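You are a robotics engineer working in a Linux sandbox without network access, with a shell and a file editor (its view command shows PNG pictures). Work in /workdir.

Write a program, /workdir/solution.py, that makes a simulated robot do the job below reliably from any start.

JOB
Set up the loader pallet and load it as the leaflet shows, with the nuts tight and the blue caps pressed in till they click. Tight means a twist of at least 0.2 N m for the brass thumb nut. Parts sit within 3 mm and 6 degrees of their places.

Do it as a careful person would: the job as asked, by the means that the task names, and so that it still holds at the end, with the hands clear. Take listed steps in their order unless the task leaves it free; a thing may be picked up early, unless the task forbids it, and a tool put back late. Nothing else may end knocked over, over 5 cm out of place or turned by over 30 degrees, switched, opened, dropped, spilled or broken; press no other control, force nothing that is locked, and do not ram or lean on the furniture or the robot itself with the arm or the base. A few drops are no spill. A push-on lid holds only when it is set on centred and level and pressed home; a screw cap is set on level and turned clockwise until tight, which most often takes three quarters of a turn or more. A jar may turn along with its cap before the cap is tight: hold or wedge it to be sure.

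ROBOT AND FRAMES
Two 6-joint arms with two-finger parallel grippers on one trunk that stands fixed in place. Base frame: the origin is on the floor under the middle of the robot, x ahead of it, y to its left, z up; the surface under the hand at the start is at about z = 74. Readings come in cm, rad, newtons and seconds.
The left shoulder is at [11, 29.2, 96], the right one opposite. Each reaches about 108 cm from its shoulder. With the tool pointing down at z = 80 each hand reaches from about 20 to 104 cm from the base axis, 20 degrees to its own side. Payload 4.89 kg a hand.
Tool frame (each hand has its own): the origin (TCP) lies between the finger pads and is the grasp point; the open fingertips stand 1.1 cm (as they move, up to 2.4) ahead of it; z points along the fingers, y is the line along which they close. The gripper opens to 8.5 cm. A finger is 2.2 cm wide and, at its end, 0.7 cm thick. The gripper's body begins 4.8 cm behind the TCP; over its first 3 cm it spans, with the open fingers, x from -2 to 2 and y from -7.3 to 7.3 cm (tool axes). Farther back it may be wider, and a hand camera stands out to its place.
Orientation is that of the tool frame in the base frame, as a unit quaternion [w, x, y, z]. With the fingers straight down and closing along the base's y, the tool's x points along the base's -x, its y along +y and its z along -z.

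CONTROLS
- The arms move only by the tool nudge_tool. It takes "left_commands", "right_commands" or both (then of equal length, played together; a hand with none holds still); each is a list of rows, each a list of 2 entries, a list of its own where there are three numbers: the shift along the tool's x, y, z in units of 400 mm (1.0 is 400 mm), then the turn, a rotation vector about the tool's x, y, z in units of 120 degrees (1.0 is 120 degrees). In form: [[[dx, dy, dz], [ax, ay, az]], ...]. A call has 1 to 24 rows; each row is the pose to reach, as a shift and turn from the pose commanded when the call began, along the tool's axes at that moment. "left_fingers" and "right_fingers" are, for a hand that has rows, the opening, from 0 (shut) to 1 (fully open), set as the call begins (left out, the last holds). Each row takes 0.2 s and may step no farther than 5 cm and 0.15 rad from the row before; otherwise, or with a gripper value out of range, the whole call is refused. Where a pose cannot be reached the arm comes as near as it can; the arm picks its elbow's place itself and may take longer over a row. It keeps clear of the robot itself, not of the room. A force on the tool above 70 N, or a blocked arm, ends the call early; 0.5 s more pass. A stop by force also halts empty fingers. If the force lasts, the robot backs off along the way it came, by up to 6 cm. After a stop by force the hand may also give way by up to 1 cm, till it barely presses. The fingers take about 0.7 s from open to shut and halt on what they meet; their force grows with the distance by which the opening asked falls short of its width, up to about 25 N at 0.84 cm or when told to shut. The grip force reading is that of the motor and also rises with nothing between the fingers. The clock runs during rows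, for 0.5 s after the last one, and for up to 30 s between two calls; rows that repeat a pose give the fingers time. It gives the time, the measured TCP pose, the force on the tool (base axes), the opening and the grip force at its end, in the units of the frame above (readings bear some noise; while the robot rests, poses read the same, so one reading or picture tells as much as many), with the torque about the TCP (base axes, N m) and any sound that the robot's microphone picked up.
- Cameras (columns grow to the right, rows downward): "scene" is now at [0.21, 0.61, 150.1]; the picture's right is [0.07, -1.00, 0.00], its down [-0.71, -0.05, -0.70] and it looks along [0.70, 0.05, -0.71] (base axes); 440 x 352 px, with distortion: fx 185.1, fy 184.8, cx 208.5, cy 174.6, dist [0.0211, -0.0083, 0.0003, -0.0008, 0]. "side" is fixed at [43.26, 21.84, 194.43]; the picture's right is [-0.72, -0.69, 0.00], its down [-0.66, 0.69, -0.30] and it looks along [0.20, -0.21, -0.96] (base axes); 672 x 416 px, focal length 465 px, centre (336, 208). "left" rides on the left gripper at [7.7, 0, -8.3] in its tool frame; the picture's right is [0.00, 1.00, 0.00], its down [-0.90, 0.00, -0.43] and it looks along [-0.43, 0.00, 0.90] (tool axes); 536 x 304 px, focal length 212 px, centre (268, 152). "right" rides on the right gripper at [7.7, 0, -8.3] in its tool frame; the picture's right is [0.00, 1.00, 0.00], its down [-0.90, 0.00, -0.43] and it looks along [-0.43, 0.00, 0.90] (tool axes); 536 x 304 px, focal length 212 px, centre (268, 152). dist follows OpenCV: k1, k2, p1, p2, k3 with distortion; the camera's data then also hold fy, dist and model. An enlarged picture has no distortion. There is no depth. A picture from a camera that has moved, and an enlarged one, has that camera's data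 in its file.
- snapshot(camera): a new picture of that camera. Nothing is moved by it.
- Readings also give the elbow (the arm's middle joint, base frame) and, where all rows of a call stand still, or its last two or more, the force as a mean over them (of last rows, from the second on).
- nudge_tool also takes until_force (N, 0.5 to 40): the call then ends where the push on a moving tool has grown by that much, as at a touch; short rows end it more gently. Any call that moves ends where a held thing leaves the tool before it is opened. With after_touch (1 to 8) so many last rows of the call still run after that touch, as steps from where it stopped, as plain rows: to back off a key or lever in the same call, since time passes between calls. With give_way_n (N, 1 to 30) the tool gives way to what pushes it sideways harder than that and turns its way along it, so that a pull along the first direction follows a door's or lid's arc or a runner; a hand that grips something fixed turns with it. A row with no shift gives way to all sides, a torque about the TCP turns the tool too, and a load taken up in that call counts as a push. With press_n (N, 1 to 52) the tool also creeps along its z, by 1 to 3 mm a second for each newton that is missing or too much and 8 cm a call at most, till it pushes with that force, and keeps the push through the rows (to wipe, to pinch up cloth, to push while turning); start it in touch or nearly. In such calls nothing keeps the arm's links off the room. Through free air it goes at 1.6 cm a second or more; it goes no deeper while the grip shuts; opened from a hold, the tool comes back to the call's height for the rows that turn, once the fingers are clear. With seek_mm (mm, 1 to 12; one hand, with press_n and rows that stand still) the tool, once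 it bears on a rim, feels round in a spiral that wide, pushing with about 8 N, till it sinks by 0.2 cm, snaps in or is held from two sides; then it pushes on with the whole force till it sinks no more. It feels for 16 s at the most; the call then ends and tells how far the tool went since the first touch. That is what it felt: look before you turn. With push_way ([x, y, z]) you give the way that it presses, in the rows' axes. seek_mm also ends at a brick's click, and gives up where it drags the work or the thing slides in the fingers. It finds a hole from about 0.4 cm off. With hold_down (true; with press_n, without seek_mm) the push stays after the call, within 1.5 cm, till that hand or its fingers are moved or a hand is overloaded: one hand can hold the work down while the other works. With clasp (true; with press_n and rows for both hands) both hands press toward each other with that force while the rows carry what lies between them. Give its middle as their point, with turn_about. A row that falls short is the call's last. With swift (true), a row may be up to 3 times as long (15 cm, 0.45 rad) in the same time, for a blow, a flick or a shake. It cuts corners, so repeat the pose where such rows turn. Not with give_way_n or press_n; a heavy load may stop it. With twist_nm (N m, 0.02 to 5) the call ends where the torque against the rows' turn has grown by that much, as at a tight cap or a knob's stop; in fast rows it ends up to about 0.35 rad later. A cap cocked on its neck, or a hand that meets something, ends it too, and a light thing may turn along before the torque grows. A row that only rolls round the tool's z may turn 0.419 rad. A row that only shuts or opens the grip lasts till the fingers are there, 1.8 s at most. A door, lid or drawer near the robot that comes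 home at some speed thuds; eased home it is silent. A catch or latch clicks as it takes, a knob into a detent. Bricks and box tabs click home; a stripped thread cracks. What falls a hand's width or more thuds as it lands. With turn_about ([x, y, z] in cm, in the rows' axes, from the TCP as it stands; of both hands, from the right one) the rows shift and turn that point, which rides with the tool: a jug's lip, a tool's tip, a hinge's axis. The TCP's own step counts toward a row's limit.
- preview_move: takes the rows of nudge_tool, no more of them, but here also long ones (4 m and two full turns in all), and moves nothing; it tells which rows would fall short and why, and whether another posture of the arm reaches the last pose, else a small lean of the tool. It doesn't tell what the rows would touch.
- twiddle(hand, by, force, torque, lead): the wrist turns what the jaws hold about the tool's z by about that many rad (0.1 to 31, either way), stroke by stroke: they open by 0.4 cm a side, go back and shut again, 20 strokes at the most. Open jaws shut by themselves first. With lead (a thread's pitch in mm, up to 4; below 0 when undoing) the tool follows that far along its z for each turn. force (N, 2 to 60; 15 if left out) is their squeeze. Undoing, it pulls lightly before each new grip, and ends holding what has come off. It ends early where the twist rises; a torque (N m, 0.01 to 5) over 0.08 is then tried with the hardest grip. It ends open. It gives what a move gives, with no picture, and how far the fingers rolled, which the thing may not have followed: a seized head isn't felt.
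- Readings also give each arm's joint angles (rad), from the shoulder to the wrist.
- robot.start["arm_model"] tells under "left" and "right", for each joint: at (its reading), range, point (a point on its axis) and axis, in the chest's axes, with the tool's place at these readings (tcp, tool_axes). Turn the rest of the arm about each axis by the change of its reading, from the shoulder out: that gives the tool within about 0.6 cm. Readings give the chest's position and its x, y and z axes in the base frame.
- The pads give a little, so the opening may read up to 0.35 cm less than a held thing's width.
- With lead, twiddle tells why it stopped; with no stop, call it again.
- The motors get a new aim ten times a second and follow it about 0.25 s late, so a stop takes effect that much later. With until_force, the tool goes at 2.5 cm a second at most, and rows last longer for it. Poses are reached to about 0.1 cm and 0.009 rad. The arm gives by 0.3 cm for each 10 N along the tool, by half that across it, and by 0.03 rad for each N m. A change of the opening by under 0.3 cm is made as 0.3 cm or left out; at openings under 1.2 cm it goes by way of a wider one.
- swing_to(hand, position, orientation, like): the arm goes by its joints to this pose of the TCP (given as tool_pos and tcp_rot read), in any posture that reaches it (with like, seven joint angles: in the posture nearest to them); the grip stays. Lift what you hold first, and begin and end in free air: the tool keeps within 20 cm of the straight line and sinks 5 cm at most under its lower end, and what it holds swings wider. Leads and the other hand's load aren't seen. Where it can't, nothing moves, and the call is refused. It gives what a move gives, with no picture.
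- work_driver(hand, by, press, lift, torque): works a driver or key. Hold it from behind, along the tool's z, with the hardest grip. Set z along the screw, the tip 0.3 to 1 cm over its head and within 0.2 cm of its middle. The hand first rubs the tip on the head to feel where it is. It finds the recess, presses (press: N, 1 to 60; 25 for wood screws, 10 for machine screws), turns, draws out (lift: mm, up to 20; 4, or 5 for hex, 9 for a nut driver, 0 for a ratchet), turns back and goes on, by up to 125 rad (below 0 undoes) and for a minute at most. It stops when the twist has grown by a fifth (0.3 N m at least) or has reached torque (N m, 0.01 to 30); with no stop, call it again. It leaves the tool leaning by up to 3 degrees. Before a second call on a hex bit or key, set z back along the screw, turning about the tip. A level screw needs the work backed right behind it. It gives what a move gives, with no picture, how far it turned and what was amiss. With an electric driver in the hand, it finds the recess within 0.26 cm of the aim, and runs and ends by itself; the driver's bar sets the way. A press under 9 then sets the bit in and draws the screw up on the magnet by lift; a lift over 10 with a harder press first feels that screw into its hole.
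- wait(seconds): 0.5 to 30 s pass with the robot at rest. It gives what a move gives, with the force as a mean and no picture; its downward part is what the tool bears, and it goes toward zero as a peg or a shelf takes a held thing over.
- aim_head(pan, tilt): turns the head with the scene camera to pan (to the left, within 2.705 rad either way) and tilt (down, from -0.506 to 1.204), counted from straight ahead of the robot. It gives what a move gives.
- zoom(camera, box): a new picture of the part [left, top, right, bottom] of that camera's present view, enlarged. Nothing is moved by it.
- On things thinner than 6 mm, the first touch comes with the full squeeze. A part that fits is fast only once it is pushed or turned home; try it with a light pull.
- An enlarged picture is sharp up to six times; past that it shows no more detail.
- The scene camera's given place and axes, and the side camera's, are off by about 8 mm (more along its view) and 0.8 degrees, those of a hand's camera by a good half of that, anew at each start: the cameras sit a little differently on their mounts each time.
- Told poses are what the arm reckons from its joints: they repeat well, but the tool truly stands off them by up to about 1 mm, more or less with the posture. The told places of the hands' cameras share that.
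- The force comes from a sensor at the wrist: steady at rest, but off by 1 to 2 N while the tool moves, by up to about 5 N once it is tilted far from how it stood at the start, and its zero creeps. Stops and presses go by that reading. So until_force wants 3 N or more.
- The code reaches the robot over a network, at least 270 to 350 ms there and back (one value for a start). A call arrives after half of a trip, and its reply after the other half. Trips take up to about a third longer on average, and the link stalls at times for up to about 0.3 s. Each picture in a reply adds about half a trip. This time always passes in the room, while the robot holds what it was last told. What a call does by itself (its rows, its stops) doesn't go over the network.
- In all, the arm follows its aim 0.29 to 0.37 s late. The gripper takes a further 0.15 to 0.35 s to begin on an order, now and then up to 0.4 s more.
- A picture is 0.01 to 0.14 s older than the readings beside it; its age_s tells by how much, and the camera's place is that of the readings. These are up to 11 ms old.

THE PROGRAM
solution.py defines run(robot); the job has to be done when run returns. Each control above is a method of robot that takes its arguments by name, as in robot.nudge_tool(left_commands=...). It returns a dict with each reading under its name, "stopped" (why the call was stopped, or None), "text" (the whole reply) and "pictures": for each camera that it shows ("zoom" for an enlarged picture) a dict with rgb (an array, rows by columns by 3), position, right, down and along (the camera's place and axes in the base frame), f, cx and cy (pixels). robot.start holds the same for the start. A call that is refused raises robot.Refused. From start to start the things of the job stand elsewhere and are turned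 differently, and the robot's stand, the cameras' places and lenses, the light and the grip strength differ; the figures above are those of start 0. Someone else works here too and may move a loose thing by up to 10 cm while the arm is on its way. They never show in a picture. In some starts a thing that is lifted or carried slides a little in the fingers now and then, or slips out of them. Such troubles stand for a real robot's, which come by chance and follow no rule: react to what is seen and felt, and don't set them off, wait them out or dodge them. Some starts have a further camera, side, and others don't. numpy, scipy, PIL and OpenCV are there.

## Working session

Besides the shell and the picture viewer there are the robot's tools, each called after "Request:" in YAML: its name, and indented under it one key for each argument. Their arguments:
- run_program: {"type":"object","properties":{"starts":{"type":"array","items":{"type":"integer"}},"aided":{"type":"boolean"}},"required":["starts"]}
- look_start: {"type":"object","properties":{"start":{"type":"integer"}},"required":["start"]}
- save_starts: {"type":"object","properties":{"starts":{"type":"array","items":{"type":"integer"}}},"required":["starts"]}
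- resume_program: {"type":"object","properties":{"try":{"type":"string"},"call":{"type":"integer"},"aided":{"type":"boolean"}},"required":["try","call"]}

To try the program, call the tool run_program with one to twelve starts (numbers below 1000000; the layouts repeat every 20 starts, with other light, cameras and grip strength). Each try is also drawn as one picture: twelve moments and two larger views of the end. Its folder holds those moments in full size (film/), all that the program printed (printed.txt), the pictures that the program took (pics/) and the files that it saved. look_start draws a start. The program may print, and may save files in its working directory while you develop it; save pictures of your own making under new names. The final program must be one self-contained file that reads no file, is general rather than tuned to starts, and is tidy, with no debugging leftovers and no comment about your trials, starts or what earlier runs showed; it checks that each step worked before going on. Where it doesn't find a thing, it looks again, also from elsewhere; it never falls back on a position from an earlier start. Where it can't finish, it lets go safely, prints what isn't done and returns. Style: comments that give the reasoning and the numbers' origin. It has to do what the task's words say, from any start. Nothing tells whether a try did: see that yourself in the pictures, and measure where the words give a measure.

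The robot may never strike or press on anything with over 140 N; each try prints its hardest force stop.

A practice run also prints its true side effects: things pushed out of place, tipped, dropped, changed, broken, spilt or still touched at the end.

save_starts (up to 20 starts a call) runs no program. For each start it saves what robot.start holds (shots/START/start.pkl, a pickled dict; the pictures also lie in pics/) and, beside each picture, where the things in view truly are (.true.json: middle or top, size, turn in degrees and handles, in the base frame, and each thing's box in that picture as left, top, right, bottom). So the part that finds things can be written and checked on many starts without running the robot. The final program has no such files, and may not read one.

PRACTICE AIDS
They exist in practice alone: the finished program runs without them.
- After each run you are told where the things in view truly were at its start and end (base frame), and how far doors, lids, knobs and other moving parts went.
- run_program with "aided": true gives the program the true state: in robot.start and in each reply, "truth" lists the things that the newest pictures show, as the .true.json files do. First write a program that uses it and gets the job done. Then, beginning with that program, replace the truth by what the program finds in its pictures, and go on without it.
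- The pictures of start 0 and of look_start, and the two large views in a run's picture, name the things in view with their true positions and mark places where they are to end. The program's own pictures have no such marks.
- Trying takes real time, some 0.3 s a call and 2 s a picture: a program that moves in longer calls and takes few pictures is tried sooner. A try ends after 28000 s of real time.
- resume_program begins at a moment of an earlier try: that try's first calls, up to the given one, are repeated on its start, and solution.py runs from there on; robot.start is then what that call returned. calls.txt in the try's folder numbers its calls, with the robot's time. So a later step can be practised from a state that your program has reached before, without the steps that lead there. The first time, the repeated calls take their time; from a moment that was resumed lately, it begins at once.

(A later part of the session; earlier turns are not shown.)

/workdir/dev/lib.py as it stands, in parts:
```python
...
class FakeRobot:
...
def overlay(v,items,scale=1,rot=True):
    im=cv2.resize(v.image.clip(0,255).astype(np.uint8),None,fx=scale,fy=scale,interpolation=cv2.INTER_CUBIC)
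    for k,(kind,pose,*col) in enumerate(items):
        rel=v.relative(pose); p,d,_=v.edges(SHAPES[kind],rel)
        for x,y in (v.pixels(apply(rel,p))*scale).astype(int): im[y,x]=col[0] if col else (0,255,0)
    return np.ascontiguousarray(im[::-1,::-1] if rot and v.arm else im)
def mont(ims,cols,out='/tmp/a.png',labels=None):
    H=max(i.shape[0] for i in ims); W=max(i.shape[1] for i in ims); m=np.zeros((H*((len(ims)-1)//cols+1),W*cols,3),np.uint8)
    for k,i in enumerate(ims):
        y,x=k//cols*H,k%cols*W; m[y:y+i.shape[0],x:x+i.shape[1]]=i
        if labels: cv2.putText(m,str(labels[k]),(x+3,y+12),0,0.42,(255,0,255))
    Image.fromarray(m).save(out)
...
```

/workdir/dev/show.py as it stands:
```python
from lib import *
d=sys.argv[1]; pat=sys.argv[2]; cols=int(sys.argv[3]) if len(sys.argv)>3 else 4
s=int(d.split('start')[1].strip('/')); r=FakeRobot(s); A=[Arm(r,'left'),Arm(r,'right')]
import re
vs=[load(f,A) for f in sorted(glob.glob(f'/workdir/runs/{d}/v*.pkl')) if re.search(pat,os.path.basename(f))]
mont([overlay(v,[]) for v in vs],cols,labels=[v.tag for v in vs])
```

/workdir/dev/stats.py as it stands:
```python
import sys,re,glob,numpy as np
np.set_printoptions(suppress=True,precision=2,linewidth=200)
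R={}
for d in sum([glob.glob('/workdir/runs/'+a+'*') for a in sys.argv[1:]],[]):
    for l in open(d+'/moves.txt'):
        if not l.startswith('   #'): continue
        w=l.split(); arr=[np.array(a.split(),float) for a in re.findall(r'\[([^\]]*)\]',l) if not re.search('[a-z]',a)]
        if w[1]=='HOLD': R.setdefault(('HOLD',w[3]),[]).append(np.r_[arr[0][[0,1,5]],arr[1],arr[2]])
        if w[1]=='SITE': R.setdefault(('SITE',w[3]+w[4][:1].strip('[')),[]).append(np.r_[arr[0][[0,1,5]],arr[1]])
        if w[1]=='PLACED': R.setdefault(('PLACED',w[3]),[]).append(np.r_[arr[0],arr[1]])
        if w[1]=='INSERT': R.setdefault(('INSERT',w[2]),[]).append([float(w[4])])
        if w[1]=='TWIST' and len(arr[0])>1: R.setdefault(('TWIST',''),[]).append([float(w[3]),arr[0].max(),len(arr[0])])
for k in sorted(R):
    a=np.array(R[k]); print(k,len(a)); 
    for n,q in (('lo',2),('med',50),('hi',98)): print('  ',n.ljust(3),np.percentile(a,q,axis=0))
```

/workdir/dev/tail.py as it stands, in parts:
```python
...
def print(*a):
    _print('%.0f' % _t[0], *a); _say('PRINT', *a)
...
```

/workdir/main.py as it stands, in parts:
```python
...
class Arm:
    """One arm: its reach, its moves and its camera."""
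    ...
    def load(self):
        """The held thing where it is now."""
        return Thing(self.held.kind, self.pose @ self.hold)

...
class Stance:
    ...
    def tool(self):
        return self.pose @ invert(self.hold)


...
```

```bash
cd /workdir; sed -n 372,460p runs/015_start21/moves.txt | cut -c1-235
```

```text
826.7 l feel<set_aside<step rows 7 op None {'until_force': 4.0} -> [50.92, 50.65, 80.9] err [0.08, 0.01, 0.24] roll 0.30 F [0.1, 0.3, -5.9] Mz 0.00 w 3.36 stopped in row 7 (left hand): the force on the tool changed by as much as was as
828.6 l grip<let_go<set_aside rows 2 op 5.1  -> [50.89, 50.61, 80.9] err [-0.03, -0.04, 0.0] roll 0.30 F [-0.5, 0.6, -0.2] Mz -0.01 w 5.12  
830.3 l follow<rise<set_aside rows 3 op None  -> [50.87, 50.6, 83.92] err [-0.05, -0.05, 0.02] roll 0.30 F [0.1, 0.5, -1.0] Mz -0.01 w 5.12  
   # STEP nut view 77 cpu 84
832.6 l follow<travel<hover rows 5 op 5.1  -> [60.36, 44.49, 88.9] err [-0.02, -0.06, -0.07] roll 0.23 F [0.5, 0.7, -0.9] Mz -0.02 w 5.12  
   # PICK blank left cost 0.00 [60.42 44.58 74.  ] shift [ 0.04  0.06 -0.04] seen True kept True bbbccchhhmnnp
838.3 l feel<pick<step rows 17 op None {'until_force': 4.0} -> [60.44, 44.57, 80.96] err [0.02, -0.01, 0.03] roll 0.14 F [-0.3, 0.5, -0.1] Mz 0.01 w 5.08  
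840.4 l grip<pick<step rows 2 op 0  -> [60.43, 44.58, 80.96] err [0.01, -0.0, 0.03] roll 0.14 F [-0.5, 1.6, 0.1] Mz 0.03 w 3.28  
842.5 l follow<rise<pick rows 3 op None  -> [60.45, 44.59, 83.9] err [0.03, 0.01, -0.03] roll 0.14 F [0.1, 0.6, -0.9] Mz -0.01 w 0.00 stopped in row 3 (left hand): the held thing left the tool; the commanded pose is now the measured on
   # PRINT the left arm was stopped: stopped in row 3 (left hand): the held thing left the tool; the commanded pose is now the measured one
   # STEP nut view 78 cpu 85
   # PRINT a blank has left the fingers
   # STEP nut view 78 cpu 85
844.1 l follow<travel<look rows 3 op 8.5  -> [65.19, 47.34, 94.39] err [0.01, 0.03, 0.0] roll 0.19 F [0.1, 0.3, -0.4] Mz 0.00 w 8.48  
   # STEP nut view 80 cpu 87
849.7 l follow<travel<hover rows 2 op 5.1  -> [60.77, 44.2, 88.94] err [-0.04, -0.03, 0.01] roll 0.27 F [0.2, 0.9, -0.2] Mz 0.00 w 5.08  
   # PICK blank left cost 0.00 [60.77 44.16 74.  ] shift [-0.04 -0.07 -0.  ] seen True kept True bbbccchhhmnnp
855.6 l feel<pick<step rows 17 op None {'until_force': 4.0} -> [60.77, 44.19, 80.94] err [-0.0, 0.03, 0.01] roll 0.16 F [0.0, 0.5, -0.1] Mz 0.00 w 5.08  
857.6 l grip<pick<step rows 2 op 0  -> [60.77, 44.18, 80.93] err [-0.0, 0.02, 0.0] roll 0.16 F [-0.4, 0.4, -0.2] Mz -0.02 w 3.32  
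859.3 l follow<rise<pick rows 3 op None  -> [60.79, 44.18, 83.91] err [0.02, 0.02, -0.02] roll 0.16 F [-0.3, 0.8, -7.7] Mz -0.01 w 3.32  
   # STEP nut view 81 cpu 88
861.6 l follow<travel<hover rows 6 op None  -> [57.94, 32.58, 89.9] err [-0.03, 0.01, -0.03] roll 0.19 F [0.1, 0.7, -7.9] Mz -0.02 w 3.32  
   # HOLD 081_set_aside blank steady [ 0.04 -0.    0.    0.   -0.    0.  ] loose [-0.1  -0.    0.18  0.01 -0.03 -0.  ] [0.66 0.67 0.7 ]
867.4 l feel<set_aside<step rows 16 op None {'until_force': 4.0} -> [57.96, 32.6, 81.92] err [-0.05, 0.02, -0.01] roll 0.19 F [-0.2, 0.6, -7.2] Mz 0.00 w 3.32  
870.0 l feel<set_aside<step rows 7 op None {'until_force': 4.0} -> [57.98, 32.57, 80.94] err [-0.03, -0.01, 0.21] roll 0.19 F [0.4, 0.4, -6.2] Mz -0.01 w 3.32 stopped in row 7 (left hand): the force on the tool changed by as much as wa
871.9 l grip<let_go<set_aside rows 2 op 5.1  -> [57.98, 32.57, 80.94] err [0.0, 0.0, 0.0] roll 0.19 F [0.1, 0.3, -0.1] Mz -0.01 w 5.08  
873.6 l follow<rise<set_aside rows 3 op None  -> [58.02, 32.58, 83.95] err [0.04, 0.01, 0.01] roll 0.19 F [-0.1, 0.3, -0.7] Mz -0.03 w 5.08  
   # STEP nut view 82 cpu 89
875.4 l follow<travel<hover rows 3 op 5.1  -> [57.91, 32.58, 88.98] err [-0.01, 0.03, 0.04] roll 0.19 F [-0.5, 0.4, -0.5] Mz -0.02 w 5.08  
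   # PICK blank left cost 0.00 [58.  32.6 74. ] shift [ 0.05  0.02 -0.01] seen True kept True bbbccchhhmnnp
881.5 l feel<pick<step rows 17 op None {'until_force': 4.0} -> [57.95, 32.53, 80.91] err [-0.05, -0.07, -0.02] roll 0.25 F [0.0, 0.4, 0.2] Mz -0.01 w 5.08  
883.4 l grip<pick<step rows 2 op 0  -> [57.96, 32.55, 80.91] err [-0.04, -0.05, -0.02] roll 0.25 F [0.2, 0.9, 0.1] Mz -0.04 w 3.36  
885.2 l follow<rise<pick rows 3 op None  -> [58.0, 32.56, 83.86] err [0.0, -0.04, -0.07] roll 0.25 F [0.1, 0.6, -7.8] Mz -0.02 w 3.36  
   # STEP nut view 83 cpu 90
886.9 l follow<travel<hover rows 6 op None  -> [59.89, 33.03, 89.95] err [-8.77, -1.91, 0.04] roll 0.23 F [-0.3, 0.5, -0.4] Mz -0.03 w 0.00 stopped in row 4 (left hand): the held thing left the tool; the commanded pose is now the measu
   # PRINT the left arm was stopped: stopped in row 4 (left hand): the held thing left the tool; the commanded pose is now the measured one
   # STEP nut view 83 cpu 91
   # PRINT a blank has left the fingers
   # STEP nut view 83 cpu 91
889.1 l follow<travel<look rows 2 op 8.5  -> [65.21, 34.42, 94.34] err [-0.03, -0.04, -0.05] roll 0.15 F [0.5, 0.2, -0.6] Mz 0.00 w 8.50  
   # STEP nut view 85 cpu 93
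894.5 l follow<travel<hover rows 3 op 5.1  -> [57.79, 32.74, 88.95] err [0.05, 0.04, 0.02] roll 0.19 F [0.1, 1.0, -0.4] Mz 0.01 w 5.12  
   # PICK blank left cost 0.00 [57.74 32.74 74.  ] shift [-0.    0.04 -0.  ] seen True kept True bbbccchhhmnnp
900.4 l feel<pick<step rows 17 op None {'until_force': 4.0} -> [57.74, 32.7, 80.94] err [-0.0, -0.04, 0.01] roll 0.12 F [0.1, 0.9, -0.2] Mz 0.00 w 5.12  
902.3 l grip<pick<step rows 2 op 0  -> [57.73, 32.7, 80.94] err [-0.01, -0.04, 0.01] roll 0.12 F [-0.5, 1.4, 0.5] Mz -0.03 w 3.32  
903.9 l follow<rise<pick rows 3 op None  -> [57.76, 32.72, 83.89] err [0.02, -0.02, -0.04] roll 0.12 F [-0.2, 0.8, -7.4] Mz -0.01 w 3.32  
   # STEP nut view 86 cpu 94
907.5 l follow<travel<hover rows 7 op None  -> [72.26, 32.55, 90.01] err [-0.05, -0.0, 0.07] roll 0.20 F [-0.4, 0.9, -7.6] Mz 0.01 w 3.32  
   # HOLD 086_set_aside blank steady [ 0.15  0.01  0.   -0.   -0.   -0.  ] loose [-0.01 -0.    0.18  0.07 -0.32  0.  ] [0.48 0.64 0.68]
913.5 l feel<set_aside<step rows 17 op None {'until_force': 4.0} -> [72.45, 32.63, 81.92] err [-0.01, 0.05, -0.02] roll 0.20 F [0.0, 0.7, -7.2] Mz 0.02 w 3.32  
916.2 l feel<set_aside<step rows 7 op None {'until_force': 4.0} -> [72.45, 32.65, 80.92] err [-0.01, 0.07, 0.18] roll 0.20 F [-0.3, 0.7, -5.7] Mz 0.01 w 3.32 stopped in row 7 (left hand): the force on the tool changed by as much as was
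918.1 l grip<let_go<set_aside rows 2 op 5.1  -> [72.45, 32.65, 80.92] err [0.0, 0.0, 0.0] roll 0.20 F [-0.1, 0.5, -0.3] Mz 0.00 w 5.08  
919.7 l follow<rise<set_aside rows 3 op None  -> [72.4, 32.65, 83.99] err [-0.05, 0.0, 0.07] roll 0.20 F [0.0, 0.7, -1.0] Mz -0.05 w 5.08  
   # STEP nut view 87 cpu 95
921.7 l follow<travel<hover rows 3 op 5.1  -> [72.3, 32.55, 88.87] err [-0.04, -0.08, -0.04] roll 0.20 F [0.2, 0.4, -0.2] Mz -0.04 w 5.08  
   # PICK blank left cost 0.00 [72.42 32.64 74.  ] shift [0.06 0.   0.02] seen True kept True bbbccchhhmnnp
927.8 l feel<pick<step rows 16 op None {'until_force': 4.0} -> [72.47, 32.64, 80.96] err [0.05, 0.0, 0.03] roll 0.12 F [-0.3, 0.7, 0.1] Mz -0.01 w 5.08  
929.9 l grip<pick<step rows 2 op 0  -> [72.46, 32.65, 80.95] err [0.04, 0.01, 0.02] roll 0.12 F [-0.3, 0.1, 0.5] Mz -0.01 w 3.36  
931.5 l follow<rise<pick rows 3 op None  -> [72.45, 32.65, 83.9] err [0.03, 0.01, -0.03] roll 0.12 F [0.3, 0.9, -7.2] Mz -0.04 w 3.36  
   # STEP nut view 88 cpu 97
934.7 l follow<travel<hover rows 6 op None  -> [61.68, 37.26, 89.96] err [0.11, -0.11, 0.01] roll 0.10 F [0.4, 0.5, -7.2] Mz -0.01 w 3.36  
   # HOLD 088_set_aside blank steady [ 0.07  0.    0.    0.   -0.    0.  ] loose [-0.08 -0.    0.18  0.04 -0.15  0.  ] [0.61 0.63 0.67]
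940.9 l feel<set_aside<step rows 17 op None {'until_force': 4.0} -> [61.73, 37.37, 81.93] err [0.09, -0.01, -0.02] roll 0.10 F [0.2, 0.5, -6.9] Mz 0.01 w 3.36  
943.5 l feel<set_aside<step rows 7 op None {'until_force': 4.0} -> [61.73, 37.38, 80.95] err [0.09, -0.0, 0.2] roll 0.10 F [-0.3, 0.9, -5.6] Mz 0.00 w 3.36 stopped in row 7 (left hand): the force on the tool changed by as much as was a
945.5 l grip<let_go<set_aside rows 2 op 5.1  -> [61.75, 37.38, 80.95] err [0.02, 0.0, 0.0] roll 0.10 F [-0.1, 0.7, -0.4] Mz -0.01 w 5.12  
947.1 l follow<rise<set_aside rows 3 op None  -> [61.68, 37.38, 83.94] err [-0.05, 0.0, -0.01] roll 0.10 F [-0.2, 0.7, -0.8] Mz -0.03 w 5.12  
   # STEP nut view 89 cpu 98
949.0 l follow<travel<hover rows 3 op 5.1  -> [61.63, 37.28, 88.92] err [-0.01, -0.08, -0.01] roll 0.10 F [-0.2, 0.4, -0.6] Mz -0.02 w 5.12  
   # PICK blank left cost 0.00 [61.71 37.36 74.  ] shift [ 0.1  0.  -0. ] seen True kept True bbbccchhhmnnp
955.6 l feel<pick<step rows 16 op None {'until_force': 4.0} -> [61.73, 37.4, 80.95] err [0.02, 0.04, 0.02] roll 0.03 F [0.2, 0.8, -0.2] Mz -0.01 w 5.08  
957.7 l grip<pick<step rows 2 op 0  -> [61.73, 37.39, 80.95] err [0.02, 0.03, 0.02] roll 0.03 F [0.4, 0.7, 0.0] Mz -0.03 w 3.36  
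959.4 l follow<rise<pick rows 3 op None  -> [61.69, 37.4, 83.95] err [-0.02, 0.04, 0.02] roll 0.03 F [0.0, 0.8, -7.7] Mz -0.02 w 3.36  
   # STEP nut view 90 cpu 100
961.9 l follow<travel<hover rows 6 op None  -> [72.33, 32.49, 89.97] err [-0.03, -0.07, 0.02] roll -0.06 F [-0.4, 0.8, -7.2] Mz -0.01 w 3.36  
   # HOLD 090_set_aside blank steady [ 0.03  0.01  0.   -0.   -0.    0.  ] loose [-0.09 -0.    0.15 -0.05  0.1  -0.  ] [0.65 0.65 0.67]
967.8 l feel<set_aside<step rows 17 op None {'until_force': 4.0} -> [72.39, 32.58, 81.92] err [0.0, 0.02, -0.03] roll -0.06 F [-0.1, 0.8, -7.1] Mz 0.00 w 3.36  
970.5 l feel<set_aside<step rows 7 op None {'until_force': 4.0} -> [72.47, 32.58, 80.93] err [0.08, 0.02, 0.18] roll -0.06 F [-0.1, 0.6, -6.0] Mz -0.01 w 3.36 stopped in row 7 (left hand): the force on the tool changed by as much as wa
972.3 l grip<let_go<set_aside rows 2 op 5.1  -> [72.47, 32.58, 80.93] err [0.0, 0.0, 0.0] roll -0.06 F [0.0, 0.6, -0.3] Mz -0.02 w 5.12  
974.0 l follow<rise<set_aside rows 3 op None  -> [72.37, 32.58, 83.96] err [-0.1, 0.0, 0.03] roll -0.06 F [-0.1, 0.5, -1.0] Mz -0.02 w 5.12  
   # STEP nut view 91 cpu 101
976.0 l follow<travel<hover rows 3 op 5.1  -> [72.42, 32.58, 88.9] err [-0.01, -0.01, -0.01] roll -0.06 F [0.1, 0.9, -1.0] Mz -0.03 w 5.12  
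   # PICK blank left cost 0.00 [72.41 32.6  74.  ] shift [-0.02  0.02  0.02] seen True kept True bbbccchhhmnnp
982.0 l feel<pick<step rows 16 op None {'until_force': 4.0} -> [72.45, 32.6, 80.93] err [0.04, -0.0, 0.0] roll 0.02 F [0.0, 0.7, 0.0] Mz -0.01 w 5.12  
984.1 l grip<pick<step rows 2 op 0  -> [72.46, 32.59, 80.93] err [0.05, -0.01, 0.0] roll 0.02 F [0.3, 0.7, 0.2] Mz -0.05 w 3.32  
985.8 l follow<rise<pick rows 3 op None  -> [72.38, 32.63, 83.86] err [-0.03, 0.03, -0.07] roll 0.02 F [-0.1, 0.4, -7.8] Mz -0.03 w 3.32  
   # STEP nut view 92 cpu 103
988.3 l follow<travel<hover rows 7 op None  -> [61.52, 43.3, 89.92] err [-0.08, -0.08, -0.01] roll -0.00 F [0.2, 0.7, -7.2] Mz -0.04 w 3.32  
   # HOLD 092_set_aside blank steady [-0.01 -0.    0.   -0.   -0.    0.  ] loose [-0.14 -0.01  0.17 -0.07  0.1  -0.  ] [0.64 0.64 0.67]
994.5 l feel<set_aside<step rows 16 op None {'until_force': 4.0} -> [61.65, 43.39, 81.98] err [0.06, 0.01, 0.05] roll -0.00 F [-0.1, 0.8, -7.6] Mz 0.01 w 3.32  
```

```bash
cd /workdir; grep -a -n -B7 -A6 "in the way under" runs/015_start21/moves.txt | head -48 | cut -c1-235; cd dev; python3 show.py 015_start21 'v0(55|57|58|59|6[0-3])' 3; ls ../runs/015_start21 | head -150 | tr '\n' ' ' | cut -c1-1500
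```

```text
649-1376.6 l feel<pick<step rows 16 op None {'until_force': 4.0} -> [75.93, 30.21, 80.94] err [-0.02, 0.02, 0.01] roll -0.08 F [0.1, 0.7, -0.5] Mz 0.02 w 5.12  
650-1378.7 l grip<pick<step rows 2 op 0  -> [75.93, 30.19, 80.95] err [-0.02, 0.0, 0.02] roll -0.08 F [0.3, 0.3, -0.3] Mz 0.02 w 3.32  
651-1380.3 l follow<rise<pick rows 3 op None  -> [75.96, 30.21, 83.93] err [0.01, 0.02, 0.0] roll -0.08 F [-0.2, 0.4, -7.8] Mz -0.02 w 3.32  
652-   # STEP nut view 122 cpu 137
653-1383.0 l follow<travel<hover rows 8 op None  -> [61.54, 40.93, 89.97] err [0.0, -0.03, 0.02] roll 0.04 F [0.5, 0.7, -7.6] Mz 0.01 w 3.32  
654-   # HOLD 122_set_aside blank steady [ 0.02  0.01  0.   -0.   -0.    0.  ] loose [-0.1   0.    0.17  0.    0.08 -0.  ] [0.62 0.62 0.66]
655-1389.0 l feel<set_aside<step rows 17 op None {'until_force': 4.0} -> [61.64, 41.05, 82.82] err [0.08, 0.09, 0.87] roll 0.03 F [0.0, 0.8, -1.1] Mz 0.00 w 3.32 stopped in row 17 (left hand): the force on the tool changed by as much a
656:   # PRINT something is in the way under a blank
657-   # STEP nut view 123 cpu 138
658-1391.5 l follow<travel<hover rows 7 op None  -> [51.9, 34.86, 89.96] err [-0.06, -0.1, 0.01] roll 0.13 F [0.4, 0.4, -7.5] Mz -0.02 w 3.32  
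659-   # HOLD 123_set_aside blank steady [-0.09 -0.   -0.    0.   -0.    0.  ] loose [-0.1   0.01 -0.02  0.33 -1.35  0.  ] [0.2 0.2 0.2]
660-1397.3 l feel<set_aside<step rows 17 op None {'until_force': 4.0} -> [51.92, 34.91, 82.87] err [0.05, -0.03, 0.92] roll 0.12 F [-0.1, -0.1, -5.9] Mz 0.00 w 3.32 stopped in row 17 (left hand): the force on the tool changed by as muc
661:   # PRINT something is in the way under a blank
662-   # STEP nut view 124 cpu 139
663-1399.8 l follow<travel<hover rows 7 op None  -> [55.44, 24.12, 89.92] err [-0.03, -0.04, -0.03] roll 0.09 F [-0.3, 0.4, -7.7] Mz 0.00 w 3.32  
664-   # HOLD 124_set_aside blank steady [ 0.  0.  0. -0. -0. -0.] loose [-0.09  0.01  0.1   0.15 -0.52 -0.  ] [0.16 0.15 0.16]
665-1405.4 l feel<set_aside<step rows 16 op None {'until_force': 4.0} -> [55.49, 24.22, 82.84] err [0.02, 0.06, 0.89] roll 0.09 F [-0.5, 0.5, -5.6] Mz 0.00 w 3.32 stopped in row 16 (left hand): the force on the tool changed by as much 
666:   # PRINT something is in the way under a blank
667-   # STEP nut view 125 cpu 140
668-1407.9 l follow<travel<hover rows 7 op None  -> [50.64, 34.91, 89.89] err [-0.04, -0.03, -0.06] roll 0.11 F [0.0, 0.0, -7.5] Mz -0.01 w 3.28  
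669-   # HOLD 125_set_aside blank steady [-0.01 -0.01  0.   -0.   -0.    0.  ] loose [-0.   -0.01 -0.05  0.02 -2.18  0.  ] [0.18 0.18 0.2 ]
670-1413.7 l feel<set_aside<step rows 16 op None {'until_force': 4.0} -> [50.74, 34.94, 82.85] err [0.08, 0.0, 0.9] roll 0.11 F [-0.1, 0.4, -6.0] Mz -0.01 w 3.28 stopped in row 16 (left hand): the force on the tool changed by as much a
671:   # PRINT something is in the way under a blank
672-   # STEP nut view 126 cpu 141
673-1417.6 l follow<travel<hover rows 13 op None  -> [85.39, 20.57, 89.97] err [-0.07, 0.01, 0.02] roll 0.10 F [0.0, 0.8, -7.5] Mz 0.00 w 3.28  
674-   # HOLD 126_set_aside blank steady [ 0.  0.  0. -0. -0. -0.] loose [-0.02  0.    0.1  -0.03 -0.66 -0.  ] [0.16 0.16 0.16]
675-1423.7 l feel<set_aside<step rows 17 op None {'until_force': 4.0} -> [85.49, 20.63, 82.84] err [0.03, 0.07, 0.89] roll 0.10 F [0.6, 0.8, -5.1] Mz 0.00 w 3.28 stopped in row 17 (left hand): the force on the tool changed by as much a
676:   # PRINT something is in the way under a blank
677-   # STEP nut view 127 cpu 142
678-1427.6 l follow<travel<hover rows 13 op None  -> [63.98, 51.79, 89.88] err [0.11, 0.07, -0.07] roll 0.12 F [0.7, 0.4, -7.0] Mz -0.02 w 3.28  
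679-   # HOLD 127_set_aside blank steady [ 0.01 -0.01  0.    0.   -0.    0.  ] loose [-0.08 -0.01  0.11  0.16 -0.4   0.  ] [0.15 0.16 0.16]
680-1433.0 l feel<set_aside<step rows 16 op None {'until_force': 4.0} -> [63.96, 51.75, 82.84] err [0.08, 0.02, 0.89] roll 0.12 F [0.0, 0.6, -5.5] Mz 0.00 w 3.28 stopped in row 16 (left hand): the force on the tool changed by as much a
681:   # PRINT something is in the way under a blank
682-   # STEP nut view 128 cpu 143
683-1435.8 l follow<travel<hover rows 8 op None  -> [65.05, 36.17, 89.95] err [-0.02, 0.02, -0.0] roll 0.14 F [0.1, 0.2, -7.3] Mz -0.02 w 3.28  
684-   # HOLD 128_set_aside blank steady [-0.04  0.01  0.    0.    0.   -0.  ] loose [-0.17  0.02  0.08  0.22  0.3  -0.  ] [0.17 0.17 0.17]
685-1441.3 l feel<set_aside<step rows 16 op None {'until_force': 4.0} -> [65.12, 36.13, 83.08] err [0.08, 0.0, 1.13] roll 0.14 F [-0.2, -0.2, -5.3] Mz 0.00 w 3.28 stopped in row 16 (left hand): the force on the tool changed by as much 
686:   # PRINT something is in the way under a blank
687-   # STEP nut view 129 cpu 144
688-1444.0 l follow<travel<hover rows 8 op None  -> [75.64, 20.51, 89.96] err [-0.2, -0.05, 0.01] roll 0.11 F [-0.1, 0.5, -7.4] Mz 0.00 w 3.28  
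689-   # HOLD 129_set_aside blank steady [-0.01  0.    0.   -0.   -0.   -0.  ] loose [-0.18  0.03 -0.    0.02  0.89 -0.  ] [0.13 0.13 0.13]
690-1449.8 l feel<set_aside<step rows 17 op None {'until_force': 4.0} -> [75.86, 20.56, 83.06] err [0.04, 0.01, 1.11] roll 0.11 F [0.5, -0.1, -5.8] Mz -0.01 w 3.28 stopped in row 17 (left hand): the force on the tool changed by as much
691:   # PRINT something is in the way under a blank
692-   # PRINT gave up: too many troubles
693-1453.9 l follow<travel<park rows 15 op None  -> [41.94, 55.8, 108.13] err [-0.06, -0.2, 0.13] roll -0.72 F [0.2, 0.5, -7.3] Mz -0.01 w 3.28  
694-   # PRINT not done: ['nut', 'nut', 'hub', 'hub', 'hub', 'cap', 'cap', 'cap', 'blank', 'blank', 'blank', 'marker']
calls.txt film film.png moves.txt pics printed.txt solution.py state039.pk state040.pk state042.pk state043.pk state045.pk state046.pk state048.pk state049.pk state051.pk state052.pk state054.pk state055.pk state057.pk state058.pk state059.pk state061.pk state062.pk state064.pk state065.pk state067.pk state068.pk state070.pk state072.pk state073.pk state074.pk state075.pk state076.pk state077.pk state078.pk state080.pk state081.pk state082.pk state083.pk state085.pk state086.pk state087.pk state088.pk state089.pk state090.pk state091.pk state092.pk state093.pk state094.pk state095.pk state096.pk state097.pk state098.pk state099.pk state100.pk state101.pk state102.pk state103.pk state104.pk state105.pk state106.pk state107.pk state108.pk state109.pk state110.pk state111.pk state112.pk state113.pk state114.pk state115.pk state116.pk state117.pk state118.pk state119.pk state120.pk state121.pk state122.pk state123.pk state124.pk state125.pk state126.pk state127.pk state128.pk state129.pk v000_find_bench.pkl v001_calibration_views.pkl v002_calibration_views.pkl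 v003_calibration_views.pkl v004_calibration_views.pkl v005_calibration_views.pkl v006_calibration_views.pkl v007_calibration_views.pkl v008_calibration_views.pkl v009_calibration_views.pkl v010_look.pkl v011_look.pkl v012_look.pkl v013_look.pkl v014_look.pkl v015_look.pkl v016_look.pkl v017_look.pkl v018_look.pkl v019_look.pkl v020_calibration_views.pkl v021_calibration_views.pkl v022_calibration_views.pkl v023_calibration_
```

```bash
cd /workdir; grep -a -A22 "STEP marker" runs/015_start36/moves.txt | cut -c1-330 | sed -n 1,34p; grep -a -h "INSERT marker\|PLACED.*marker" runs/015*/moves.txt | cut -c1-120 | tr '\n' ';'; python3 -c "
import json
for t in json.load(open('/workdir/shots/0/pics/000_side.true.json' if __import__('os').path.exists('/workdir/shots/0/pics/000_side.true.json') else '/workdir/shots/0/pics/000_scene.true.json'))['things']:
    if 'marker' in t['name']: print(t)"
```

```text
   # STEP marker view 100 cpu 89
1249.3 r follow<travel<hover rows 9 op 2.2  -> [55.06, -39.63, 88.29] err [0.1, -0.03, 0.06] roll 0.08 F [0.1, 0.7, 1.1] Mz -0.04 w 2.16  
   # PICK marker right cost 0.02 [ 55.05 -39.57  74.  ] shift [ 0.09  0.03 -0.  ] seen True kept True m
1255.1 r feel<pick<step rows 17 op None {'until_force': 4.0} -> [55.05, -39.59, 79.84] err [-0.0, -0.02, 0.0] roll 0.09 F [-0.4, 0.0, 1.5] Mz -0.01 w 2.16  
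1257.2 r grip<pick<step rows 2 op 0  -> [55.05, -39.59, 79.82] err [-0.0, -0.02, -0.02] roll 0.10 F [-0.3, -0.1, 1.3] Mz -0.01 w 0.39  
1258.8 r follow<rise<pick rows 3 op None  -> [55.05, -39.61, 82.84] err [-0.0, -0.04, 0.0] roll 0.10 F [0.1, 0.6, 0.6] Mz -0.03 w 0.39  
   # STEP marker view 101 cpu 90
1263.2 r follow<travel<hover rows 17 op None  -> [58.96, -31.79, 91.61] err [-0.01, 0.05, -0.02] roll 1.63 F [0.0, 0.2, 0.6] Mz -0.03 w 0.39  
   # HOLD 101_place marker steady [ 0.12 -0.02  0.   -0.   -0.   -0.  ] loose [-0.19 -0.02  0.07 -0.16  2.95 -0.  ] [0.75 0.7  0.79]
   # SITE 101_place socket [ 0.01 -0.02 -0.    0.    0.    0.  ] [0.91 1.  ]
1268.7 r feel<insert<place rows 19 op None {'until_force': 4.0} -> [58.92, -31.74, 82.34] err [-0.04, -0.0, 0.01] roll 1.63 F [-0.2, 0.3, 1.3] Mz -0.02 w 0.39  
1271.2 r feel<insert<place rows 8 op None {'until_force': 5.0} -> [58.96, -31.78, 81.29] err [-0.0, -0.04, 0.49] roll 1.63 F [0.5, -0.2, 1.7] Mz -0.02 w 0.39 stopped in row 8 (right hand): the force on the tool changed by as much as was asked; the commanded pose now lies on the row's line, as far  
1288.9 r press<insert<place rows 5 op None {'press_n': 8, 'push_way': [-0.0014124223142717395, 0.0014164235106299053, 0.999997999401821], 'seek_mm': 4} -> [59.14, -31.95, 81.27] err [0.18, -0.17, -0.02] roll 1.63 F [-8.6, 5.5, 10.4] Mz -0.08 w 0.39  the right tool went since the first touch: [0.19, -0.17, 0.0]
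1290.4 r feel<insert<place rows 3 op None {'until_force': 5.0} -> [59.13, -31.92, 81.28] err [-0.01, 0.03, 0.48] roll 1.63 F [-4.1, 3.9, 2.4] Mz -0.04 w 0.39 stopped in row 3 (right hand): the force on the tool changed by as much as was asked; the commanded pose now lies on the row's line, as far  
   # INSERT marker gap 0.33 F [-4.1  3.9  2.4]
   # PRINT a marker did not go in
   # STEP marker view 102 cpu 90
1292.5 r follow<travel<hover rows 5 op None  -> [59.06, -31.84, 91.62] err [0.11, -0.12, -0.01] roll 1.63 F [0.2, 0.1, 0.9] Mz -0.05 w 0.39  
   # HOLD 102_place marker steady [ 0. -0.  0. -0. -0. -0.] loose [-0.29 -0.01  0.04 -0.31  2.93 -0.  ] [0.7  0.71 0.77]
   # SITE 102_place socket [ 0.03 -0.03 -0.    0.   -0.   -0.  ] [0.92 1.  ]
1298.0 r feel<insert<place rows 19 op None {'until_force': 4.0} -> [59.07, -31.77, 82.35] err [0.09, -0.02, 0.02] roll 1.63 F [0.0, -0.2, 1.3] Mz -0.01 w 0.39  
1300.4 r feel<insert<place rows 8 op None {'until_force': 5.0} -> [59.03, -31.78, 81.28] err [0.05, -0.03, 0.48] roll 1.63 F [0.1, -0.2, 2.3] Mz -0.03 w 0.39 stopped in row 8 (right hand): the force on the tool changed by as much as was asked; the commanded pose now lies on the row's line, as far  
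1307.2 r press<insert<place rows 5 op None {'press_n': 8, 'push_way': [-1.997772483987477e-06, 0.0028268480644078778, 0.9999960044550326], 'seek_mm': 4} -> [58.9, -31.97, 81.29] err [-0.13, -0.19, 0.01] roll 1.66 F [0.6, 2.0, 0.9] Mz -0.03 w 0.39 stopped in row 5 (right hand): it sank and bears again, or is held from two sides; 
1308.7 r feel<insert<place rows 3 op None {'until_force': 5.0} -> [58.92, -31.95, 81.28] err [0.02, 0.02, 0.48] roll 1.66 F [1.0, 0.2, 1.1] Mz -0.03 w 0.39 stopped in row 3 (right hand): the force on the tool changed by as much as was asked; the commanded pose now lies on the row's line, as far  
   # INSERT marker gap 0.33 F [1.  0.2 1.1]
   # PRINT a marker did not go in
   # STEP marker view 103 cpu 90
1310.8 r follow<travel<hover rows 5 op None  -> [58.92, -31.76, 91.69] err [-0.03, -0.04, 0.06] roll 1.63 F [-0.1, -0.3, 0.7] Mz -0.03 w 0.39  
   # HOLD 103_place marker steady [ 0.  0.  0. -0. -0. -0.] loose [-0.3  -0.01  0.05 -0.31  3.01  0.  ] [0.69 0.69 0.77]
   # SITE 103_place socket [ 0.02 -0.02 -0.    0.    0.    0.  ] [0.9 1. ]
1316.3 r feel<insert<place rows 19 op None {'until_force': 4.0} -> [59.01, -31.75, 82.26] err [0.04, -0.01, -0.07] roll 1.63 F [0.1, 0.3, 1.2] Mz -0.04 w 0.39  
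1318.7 r feel<insert<place rows 8 op None {'until_force': 5.0} -> [58.99, -31.79, 81.28] err [0.02, -0.05, 0.48] roll 1.63 F [0.4, -0.1, 2.2] Mz 0.00 w 0.39 stopped in row 8 (right hand): the force on the tool changed by as much as was asked; the commanded pose now lies on the row's line, as far  
1325.3 r press<insert<place rows 5 op None {'press_n': 8, 'push_way': [0.0028288486545963807, 1.5178830414797062e-18, 0.9999959987996401], 'seek_mm': 4} -> [58.9, -32.03, 81.28] err [-0.09, -0.24, 0.0] roll 1.66 F [0.3, 2.2, 0.7] Mz -0.01 w 0.39 stopped in row 5 (right hand): it sank and bears again, or is held from two sides; t
1326.9 r feel<insert<place rows 3 op None {'until_force': 5.0} -> [58.93, -32.01, 81.27] err [0.03, 0.02, 0.47] roll 1.66 F [0.9, 0.6, 1.4] Mz 0.00 w 0.39 stopped in row 3 (right hand): the force on the tool changed by as much as was asked; the commanded pose now lies on the row's line, as far  
   # INSERT marker gap 0.14 F [0.1 0.1 0.2];   # PLACED 100_place marker [ 0.03 -0.12  0.    0.   -0.   -0.61] [0.75 1.  ];   # INSERT marker gap 0.04 F [ 1.  -0.6  2.3];   # PLACED 124_place marker [ 0.11  0.06  0.    0.    0.   -0.03] [0.72 1.  ];   # INSERT marker gap 0.04 F [-0.3  0.8  3.8];   # PLACED 100_place marker [-0.02  0.09  0.   -0.   -0.   -0.02] [0.68 1.  ];   # INSERT marker gap 0.01 F [0.7 0.1 1.3];   # PLACED 100_place marker [-0.02 -0.04  0.    0.   -0.   -0.63] [0.74 1.  ];   # INSERT marker gap 0.08 F [ 0.5 -0.1  0.8];   # PLACED 101_place marker [ 0.04 -0.03  0.    0.   -0.   -0.14] [0.78 1.  ];   # INSERT marker gap 0.33 F [-4.1  3.9  2.4];   # INSERT marker gap 0.33 F [1.  0.2 1.1];   # INSERT marker gap 0.32 F [0.9 0.6 1.4];   # INSERT marker gap 0.35 F [-0.3 -0.6  1.8];   # INSERT marker gap 0.32 F [1.1 0.5 1.4];   # INSERT marker gap 0.18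 F [ 0.5 -2.4  7.8];   # PLACED 107_place marker [ 0.    0.09  0.    0.    0.   -0.83] [0.78 1.  ];   # INSERT marker gap 0.05 F [-0.7 -0.5  4.2];   # PLACED 103_place marker [0.05 0.03 0.   0.   0.   0.06] [0.8 1. ];   # INSERT marker gap 0.02 F [0.7 0.3 4.6];   # PLACED 102_place marker [-0.01  0.02  0.    0.   -0.   -0.47] [0.76 1.  ];{'name': 'yellow lot marker', 'centre': [63.0, -43.7, 76.9], 'size': [4.0, 2.4, 5.8], 'yaw': 95.0, 'tilt': 0, 'foot_top_z': [74.0, 79.8], 'box': [443, 111, 453, 124]}
```

```bash
cd /workdir/dev; cat > t12.py <<'E'
from lib import *
ims=[]
for d,n in (('015_start36','101'),('015_start36','106'),('015_start36','107'),('015_start28','10[01]')):
    s=int(d.split('start')[1]); r=FakeRobot(s); A=[Arm(r,'left'),Arm(r,'right')]
    for f in sorted(glob.glob(f'/workdir/runs/{d}/v{n}_place.pkl'))[-1:]:
        v=load(f,A); v.arm.mount=v.d['mount']
        it=[(v.d['held'],v.tool@v.d['hold'])] if v.d['held'] else []
        ims.append(overlay(v,it,1.4,rot=False)); print(f,v.focal,v.d['held'])
mont(ims,2)
E
python3 t12.py
```

```text
/workdir/runs/015_start36/v101_place.pkl 386.4 marker
/workdir/runs/015_start36/v106_place.pkl 387.8 marker
/workdir/runs/015_start36/v107_place.pkl 634.7 None
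/workdir/runs/015_start28/v100_place.pkl 638.0 None
```

View /tmp/a.png

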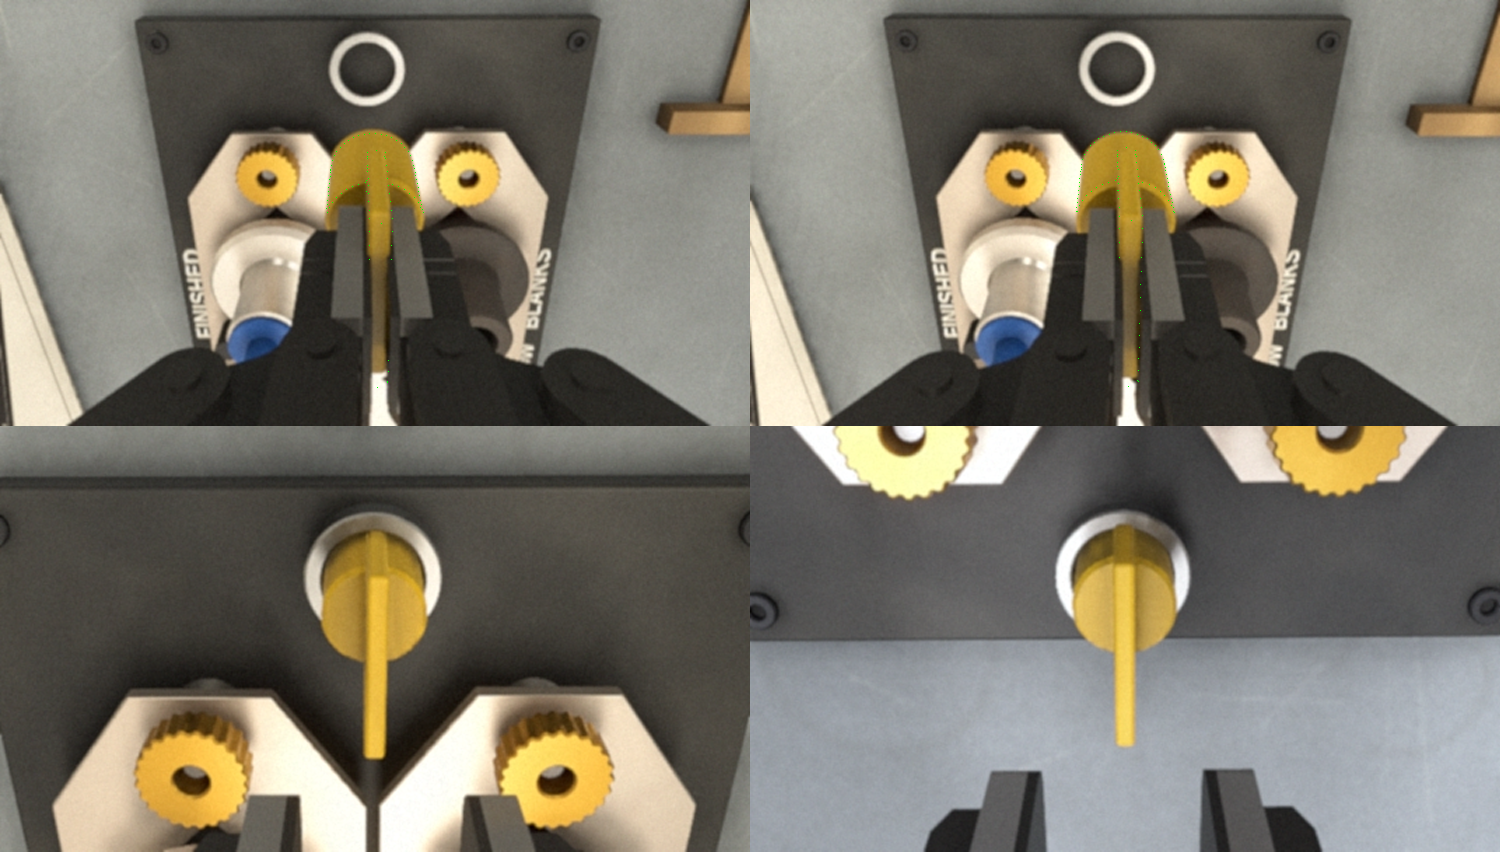

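```bash
cd /workdir; python3 dev/stats.py 015_start2 015_start3 | grep -A3 "PLACED\|INSERT" | cut -c1-150; grep -a -A14 "STEP nut" runs/015_start24/moves.txt | sed -n 8,26p | cut -c1-250; grep -a -c "search" runs/015*/moves.txt; grep -a -c "let_go<set_aside" runs/015*/moves.txt
```

```text
('INSERT', 'blank') 24
   lo  [-0.02]
   med [0.04]
   hi  [0.13]
('INSERT', 'cap') 24
   lo  [-0.1]
   med [-0.01]
   hi  [0.11]
('INSERT', 'hub') 24
   lo  [-0.09]
   med [0.03]
   hi  [0.08]
('INSERT', 'marker') 13
   lo  [0.01]
   med [0.14]
   hi  [0.35]
('INSERT', 'nut') 50
   lo  [-1.64]
   med [0.05]
   hi  [0.18]
('INSERT', 'plate') 21
   lo  [-0.14]
   med [-0.03]
   hi  [0.5]
('INSERT', 'spacer') 40
   lo  [-0.01]
   med [0.05]
   hi  [0.11]
('PLACED', 'blank') 24
   lo  [-0.1  -0.11  0.    0.    0.   -3.73  0.63  0.97]
   med [ 0.01 -0.01 -0.   -0.   -0.    0.01  0.68  1.  ]
   hi  [0.11 0.12 0.   0.   0.   4.23 0.73 1.  ]
('PLACED', 'cap') 24
   lo  [-0.09 -0.05  0.    0.    0.   -0.01  0.72  1.  ]
   med [ 0.02 -0.01  0.    0.    0.   -0.    0.77  1.  ]
   hi  [0.13 0.12 0.   0.   0.   0.02 0.82 1.  ]
('PLACED', 'hub') 24
   lo  [-0.11 -0.2   0.    0.    0.   -4.91  0.7   1.  ]
   med [ 0.05  0.01 -0.    0.   -0.   -0.1   0.76  1.  ]
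   hi  [ 0.14  0.14 -0.    0.    0.    5.08  0.84  1.  ]
('PLACED', 'marker') 8
   lo  [-0.02 -0.11  0.    0.    0.   -0.8   0.69  1.  ]
   med [ 0.01  0.03  0.    0.    0.   -0.3   0.76  1.  ]
   hi  [ 0.1   0.09  0.    0.   -0.    0.05  0.8   1.  ]
('PLACED', 'nut') 37
   lo  [-0.11 -0.1   0.    0.   -0.   -0.33  0.51  1.  ]
   med [-0.01 -0.02  0.    0.    0.    0.    0.57  1.  ]
   hi  [0.06 0.06 0.   0.   0.   0.15 0.67 1.  ]
('PLACED', 'plate') 20
   lo  [-0.05 -0.07 -0.12 -0.21 -0.27 -0.02  0.84  0.94]
   med [ 0.03  0.   -0.04 -0.01 -0.02  0.07  0.88  0.97]
   hi  [0.07 0.12 0.03 0.17 0.47 0.23 0.9  1.  ]
('PLACED', 'spacer') 40
   lo  [-0.07 -0.1  -0.   -0.    0.   -0.    0.66  1.  ]
   med [ 0.03 -0.03  0.   -0.   -0.    0.    0.72  1.  ]
   hi  [0.08 0.05 0.   0.   0.   0.   0.77 1.  ]
   # STEP nut view 58 cpu 65
380.6 l follow<travel<hover rows 12 op None  -> [68.43, 9.91, 85.87] err [0.01, -0.03, 0.01] roll 0.54 F [0.9, -0.3, 0.0] Mz 0.00 w 2.68  
   # HOLD 058_place nut steady [ 0.03 -0.02  0.    0.   -0.   -0.  ] loose [-0.05 -0.02  0.1  -0.18 -0.59 -0.  ] [0.51 0.55 0.55]
   # SITE 058_place stud tip [ 0.   -0.07 -0.    0.   -0.    0.  ] [0.6 1. ]
384.4 l feel<insert<place rows 10 op None {'until_force': 4.0} -> [68.46, 9.92, 81.4] err [0.02, 0.03, 0.05] roll 0.54 F [-0.1, 0.0, -0.3] Mz 0.00 w 2.68  
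386.5 l feel<insert<place rows 5 op None {'until_force': 5.0} -> [68.39, 9.87, 80.82] err [-0.05, -0.02, 0.34] roll 0.54 F [0.3, -0.8, 0.5] Mz 0.00 w 2.68 stopped in row 5 (left hand): the force on the tool changed by as much as was asked; the comman
392.8 l press<insert<place rows 5 op None {'press_n': 8, 'push_way': [-5.618234507730211e-16, -7.305970277189489e-17, 1.0], 'seek_mm': 3} -> [68.35, 9.86, 80.8] err [-0.04, -0.01, -0.02] roll 0.55 F [1.2, -0.5, 0.7] Mz 0.00 w 2.68 stopped in row 5 (l
   # INSERT nut gap 0.17 F [ 1.2 -0.5  0.7]
398.4 l screw<start_nut<place rows 23 op None  -> [68.45, 9.89, 80.74] err [0.1, 0.05, 0.0] roll -2.66 F [2.6, 2.4, -0.5] Mz 0.02 w 2.68  
399.7 l follow<glide<holds_fast rows 1 op None  -> [68.45, 9.89, 80.74] err [0.0, 0.0, 0.0] roll -2.66 F [0.1, 0.0, 0.3] Mz 0.02 w 2.68  
401.0 l follow<glide<holds_fast rows 1 op None  -> [68.45, 9.89, 80.74] err [0.0, 0.0, -0.22] roll -2.66 F [0.8, -0.5, -5.0] Mz -0.01 w 2.68  
   # PULL 0.3 [ 0.8 -0.5 -5. ]
402.3 l follow<glide<holds_fast rows 1 op None  -> [68.45, 9.89, 80.74] err [0.0, 0.0, 0.0] roll -2.66 F [-0.2, -0.2, -3.1] Mz 0.00 w 2.68  
404.3 l grip<let_go<tighten rows 2 op 3.7  -> [68.45, 9.87, 80.84] err [0.0, -0.02, 0.1] roll -2.66 F [0.4, -0.6, -0.1] Mz -0.01 w 3.69  
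405.6 l follow<glide<tighten rows 1 op None  -> [68.44, 9.86, 80.83] err [-0.01, -0.05, 0.12] roll -2.66 F [0.0, -0.5, 0.1] Mz -0.02 w 3.69  
--
   # STEP nut view 60 cpu 65
510.9 l follow<travel<hover rows 4 op 4.5  -> [54.5, 17.14, 85.27] err [0.04, -0.06, 0.1] roll 0.58 F [0.7, -1.3, 0.5] Mz -0.01 w 4.47  
   # PICK nut left cost 0.00 [54.47 17.1  74.  ] shift [ 0.02 -0.09 -0.  ] seen True kept True bbbccchhhmnnn
runs/015_start20/moves.txt:0
runs/015_start21/moves.txt:0
runs/015_start24/moves.txt:0
runs/015_start27/moves.txt:2
runs/015_start28/moves.txt:0
runs/015_start30/moves.txt:0
runs/015_start34/moves.txt:0
runs/015_start36/moves.txt:0
runs/015_start37/moves.txt:0
runs/015_start38/moves.txt:0
runs/015_start20/moves.txt:1
runs/015_start21/moves.txt:22
runs/015_start24/moves.txt:1
runs/015_start27/moves.txt:2
runs/015_start28/moves.txt:1
runs/015_start30/moves.txt:0
runs/015_start34/moves.txt:0
runs/015_start36/moves.txt:0
runs/015_start37/moves.txt:1
runs/015_start38/moves.txt:0
```

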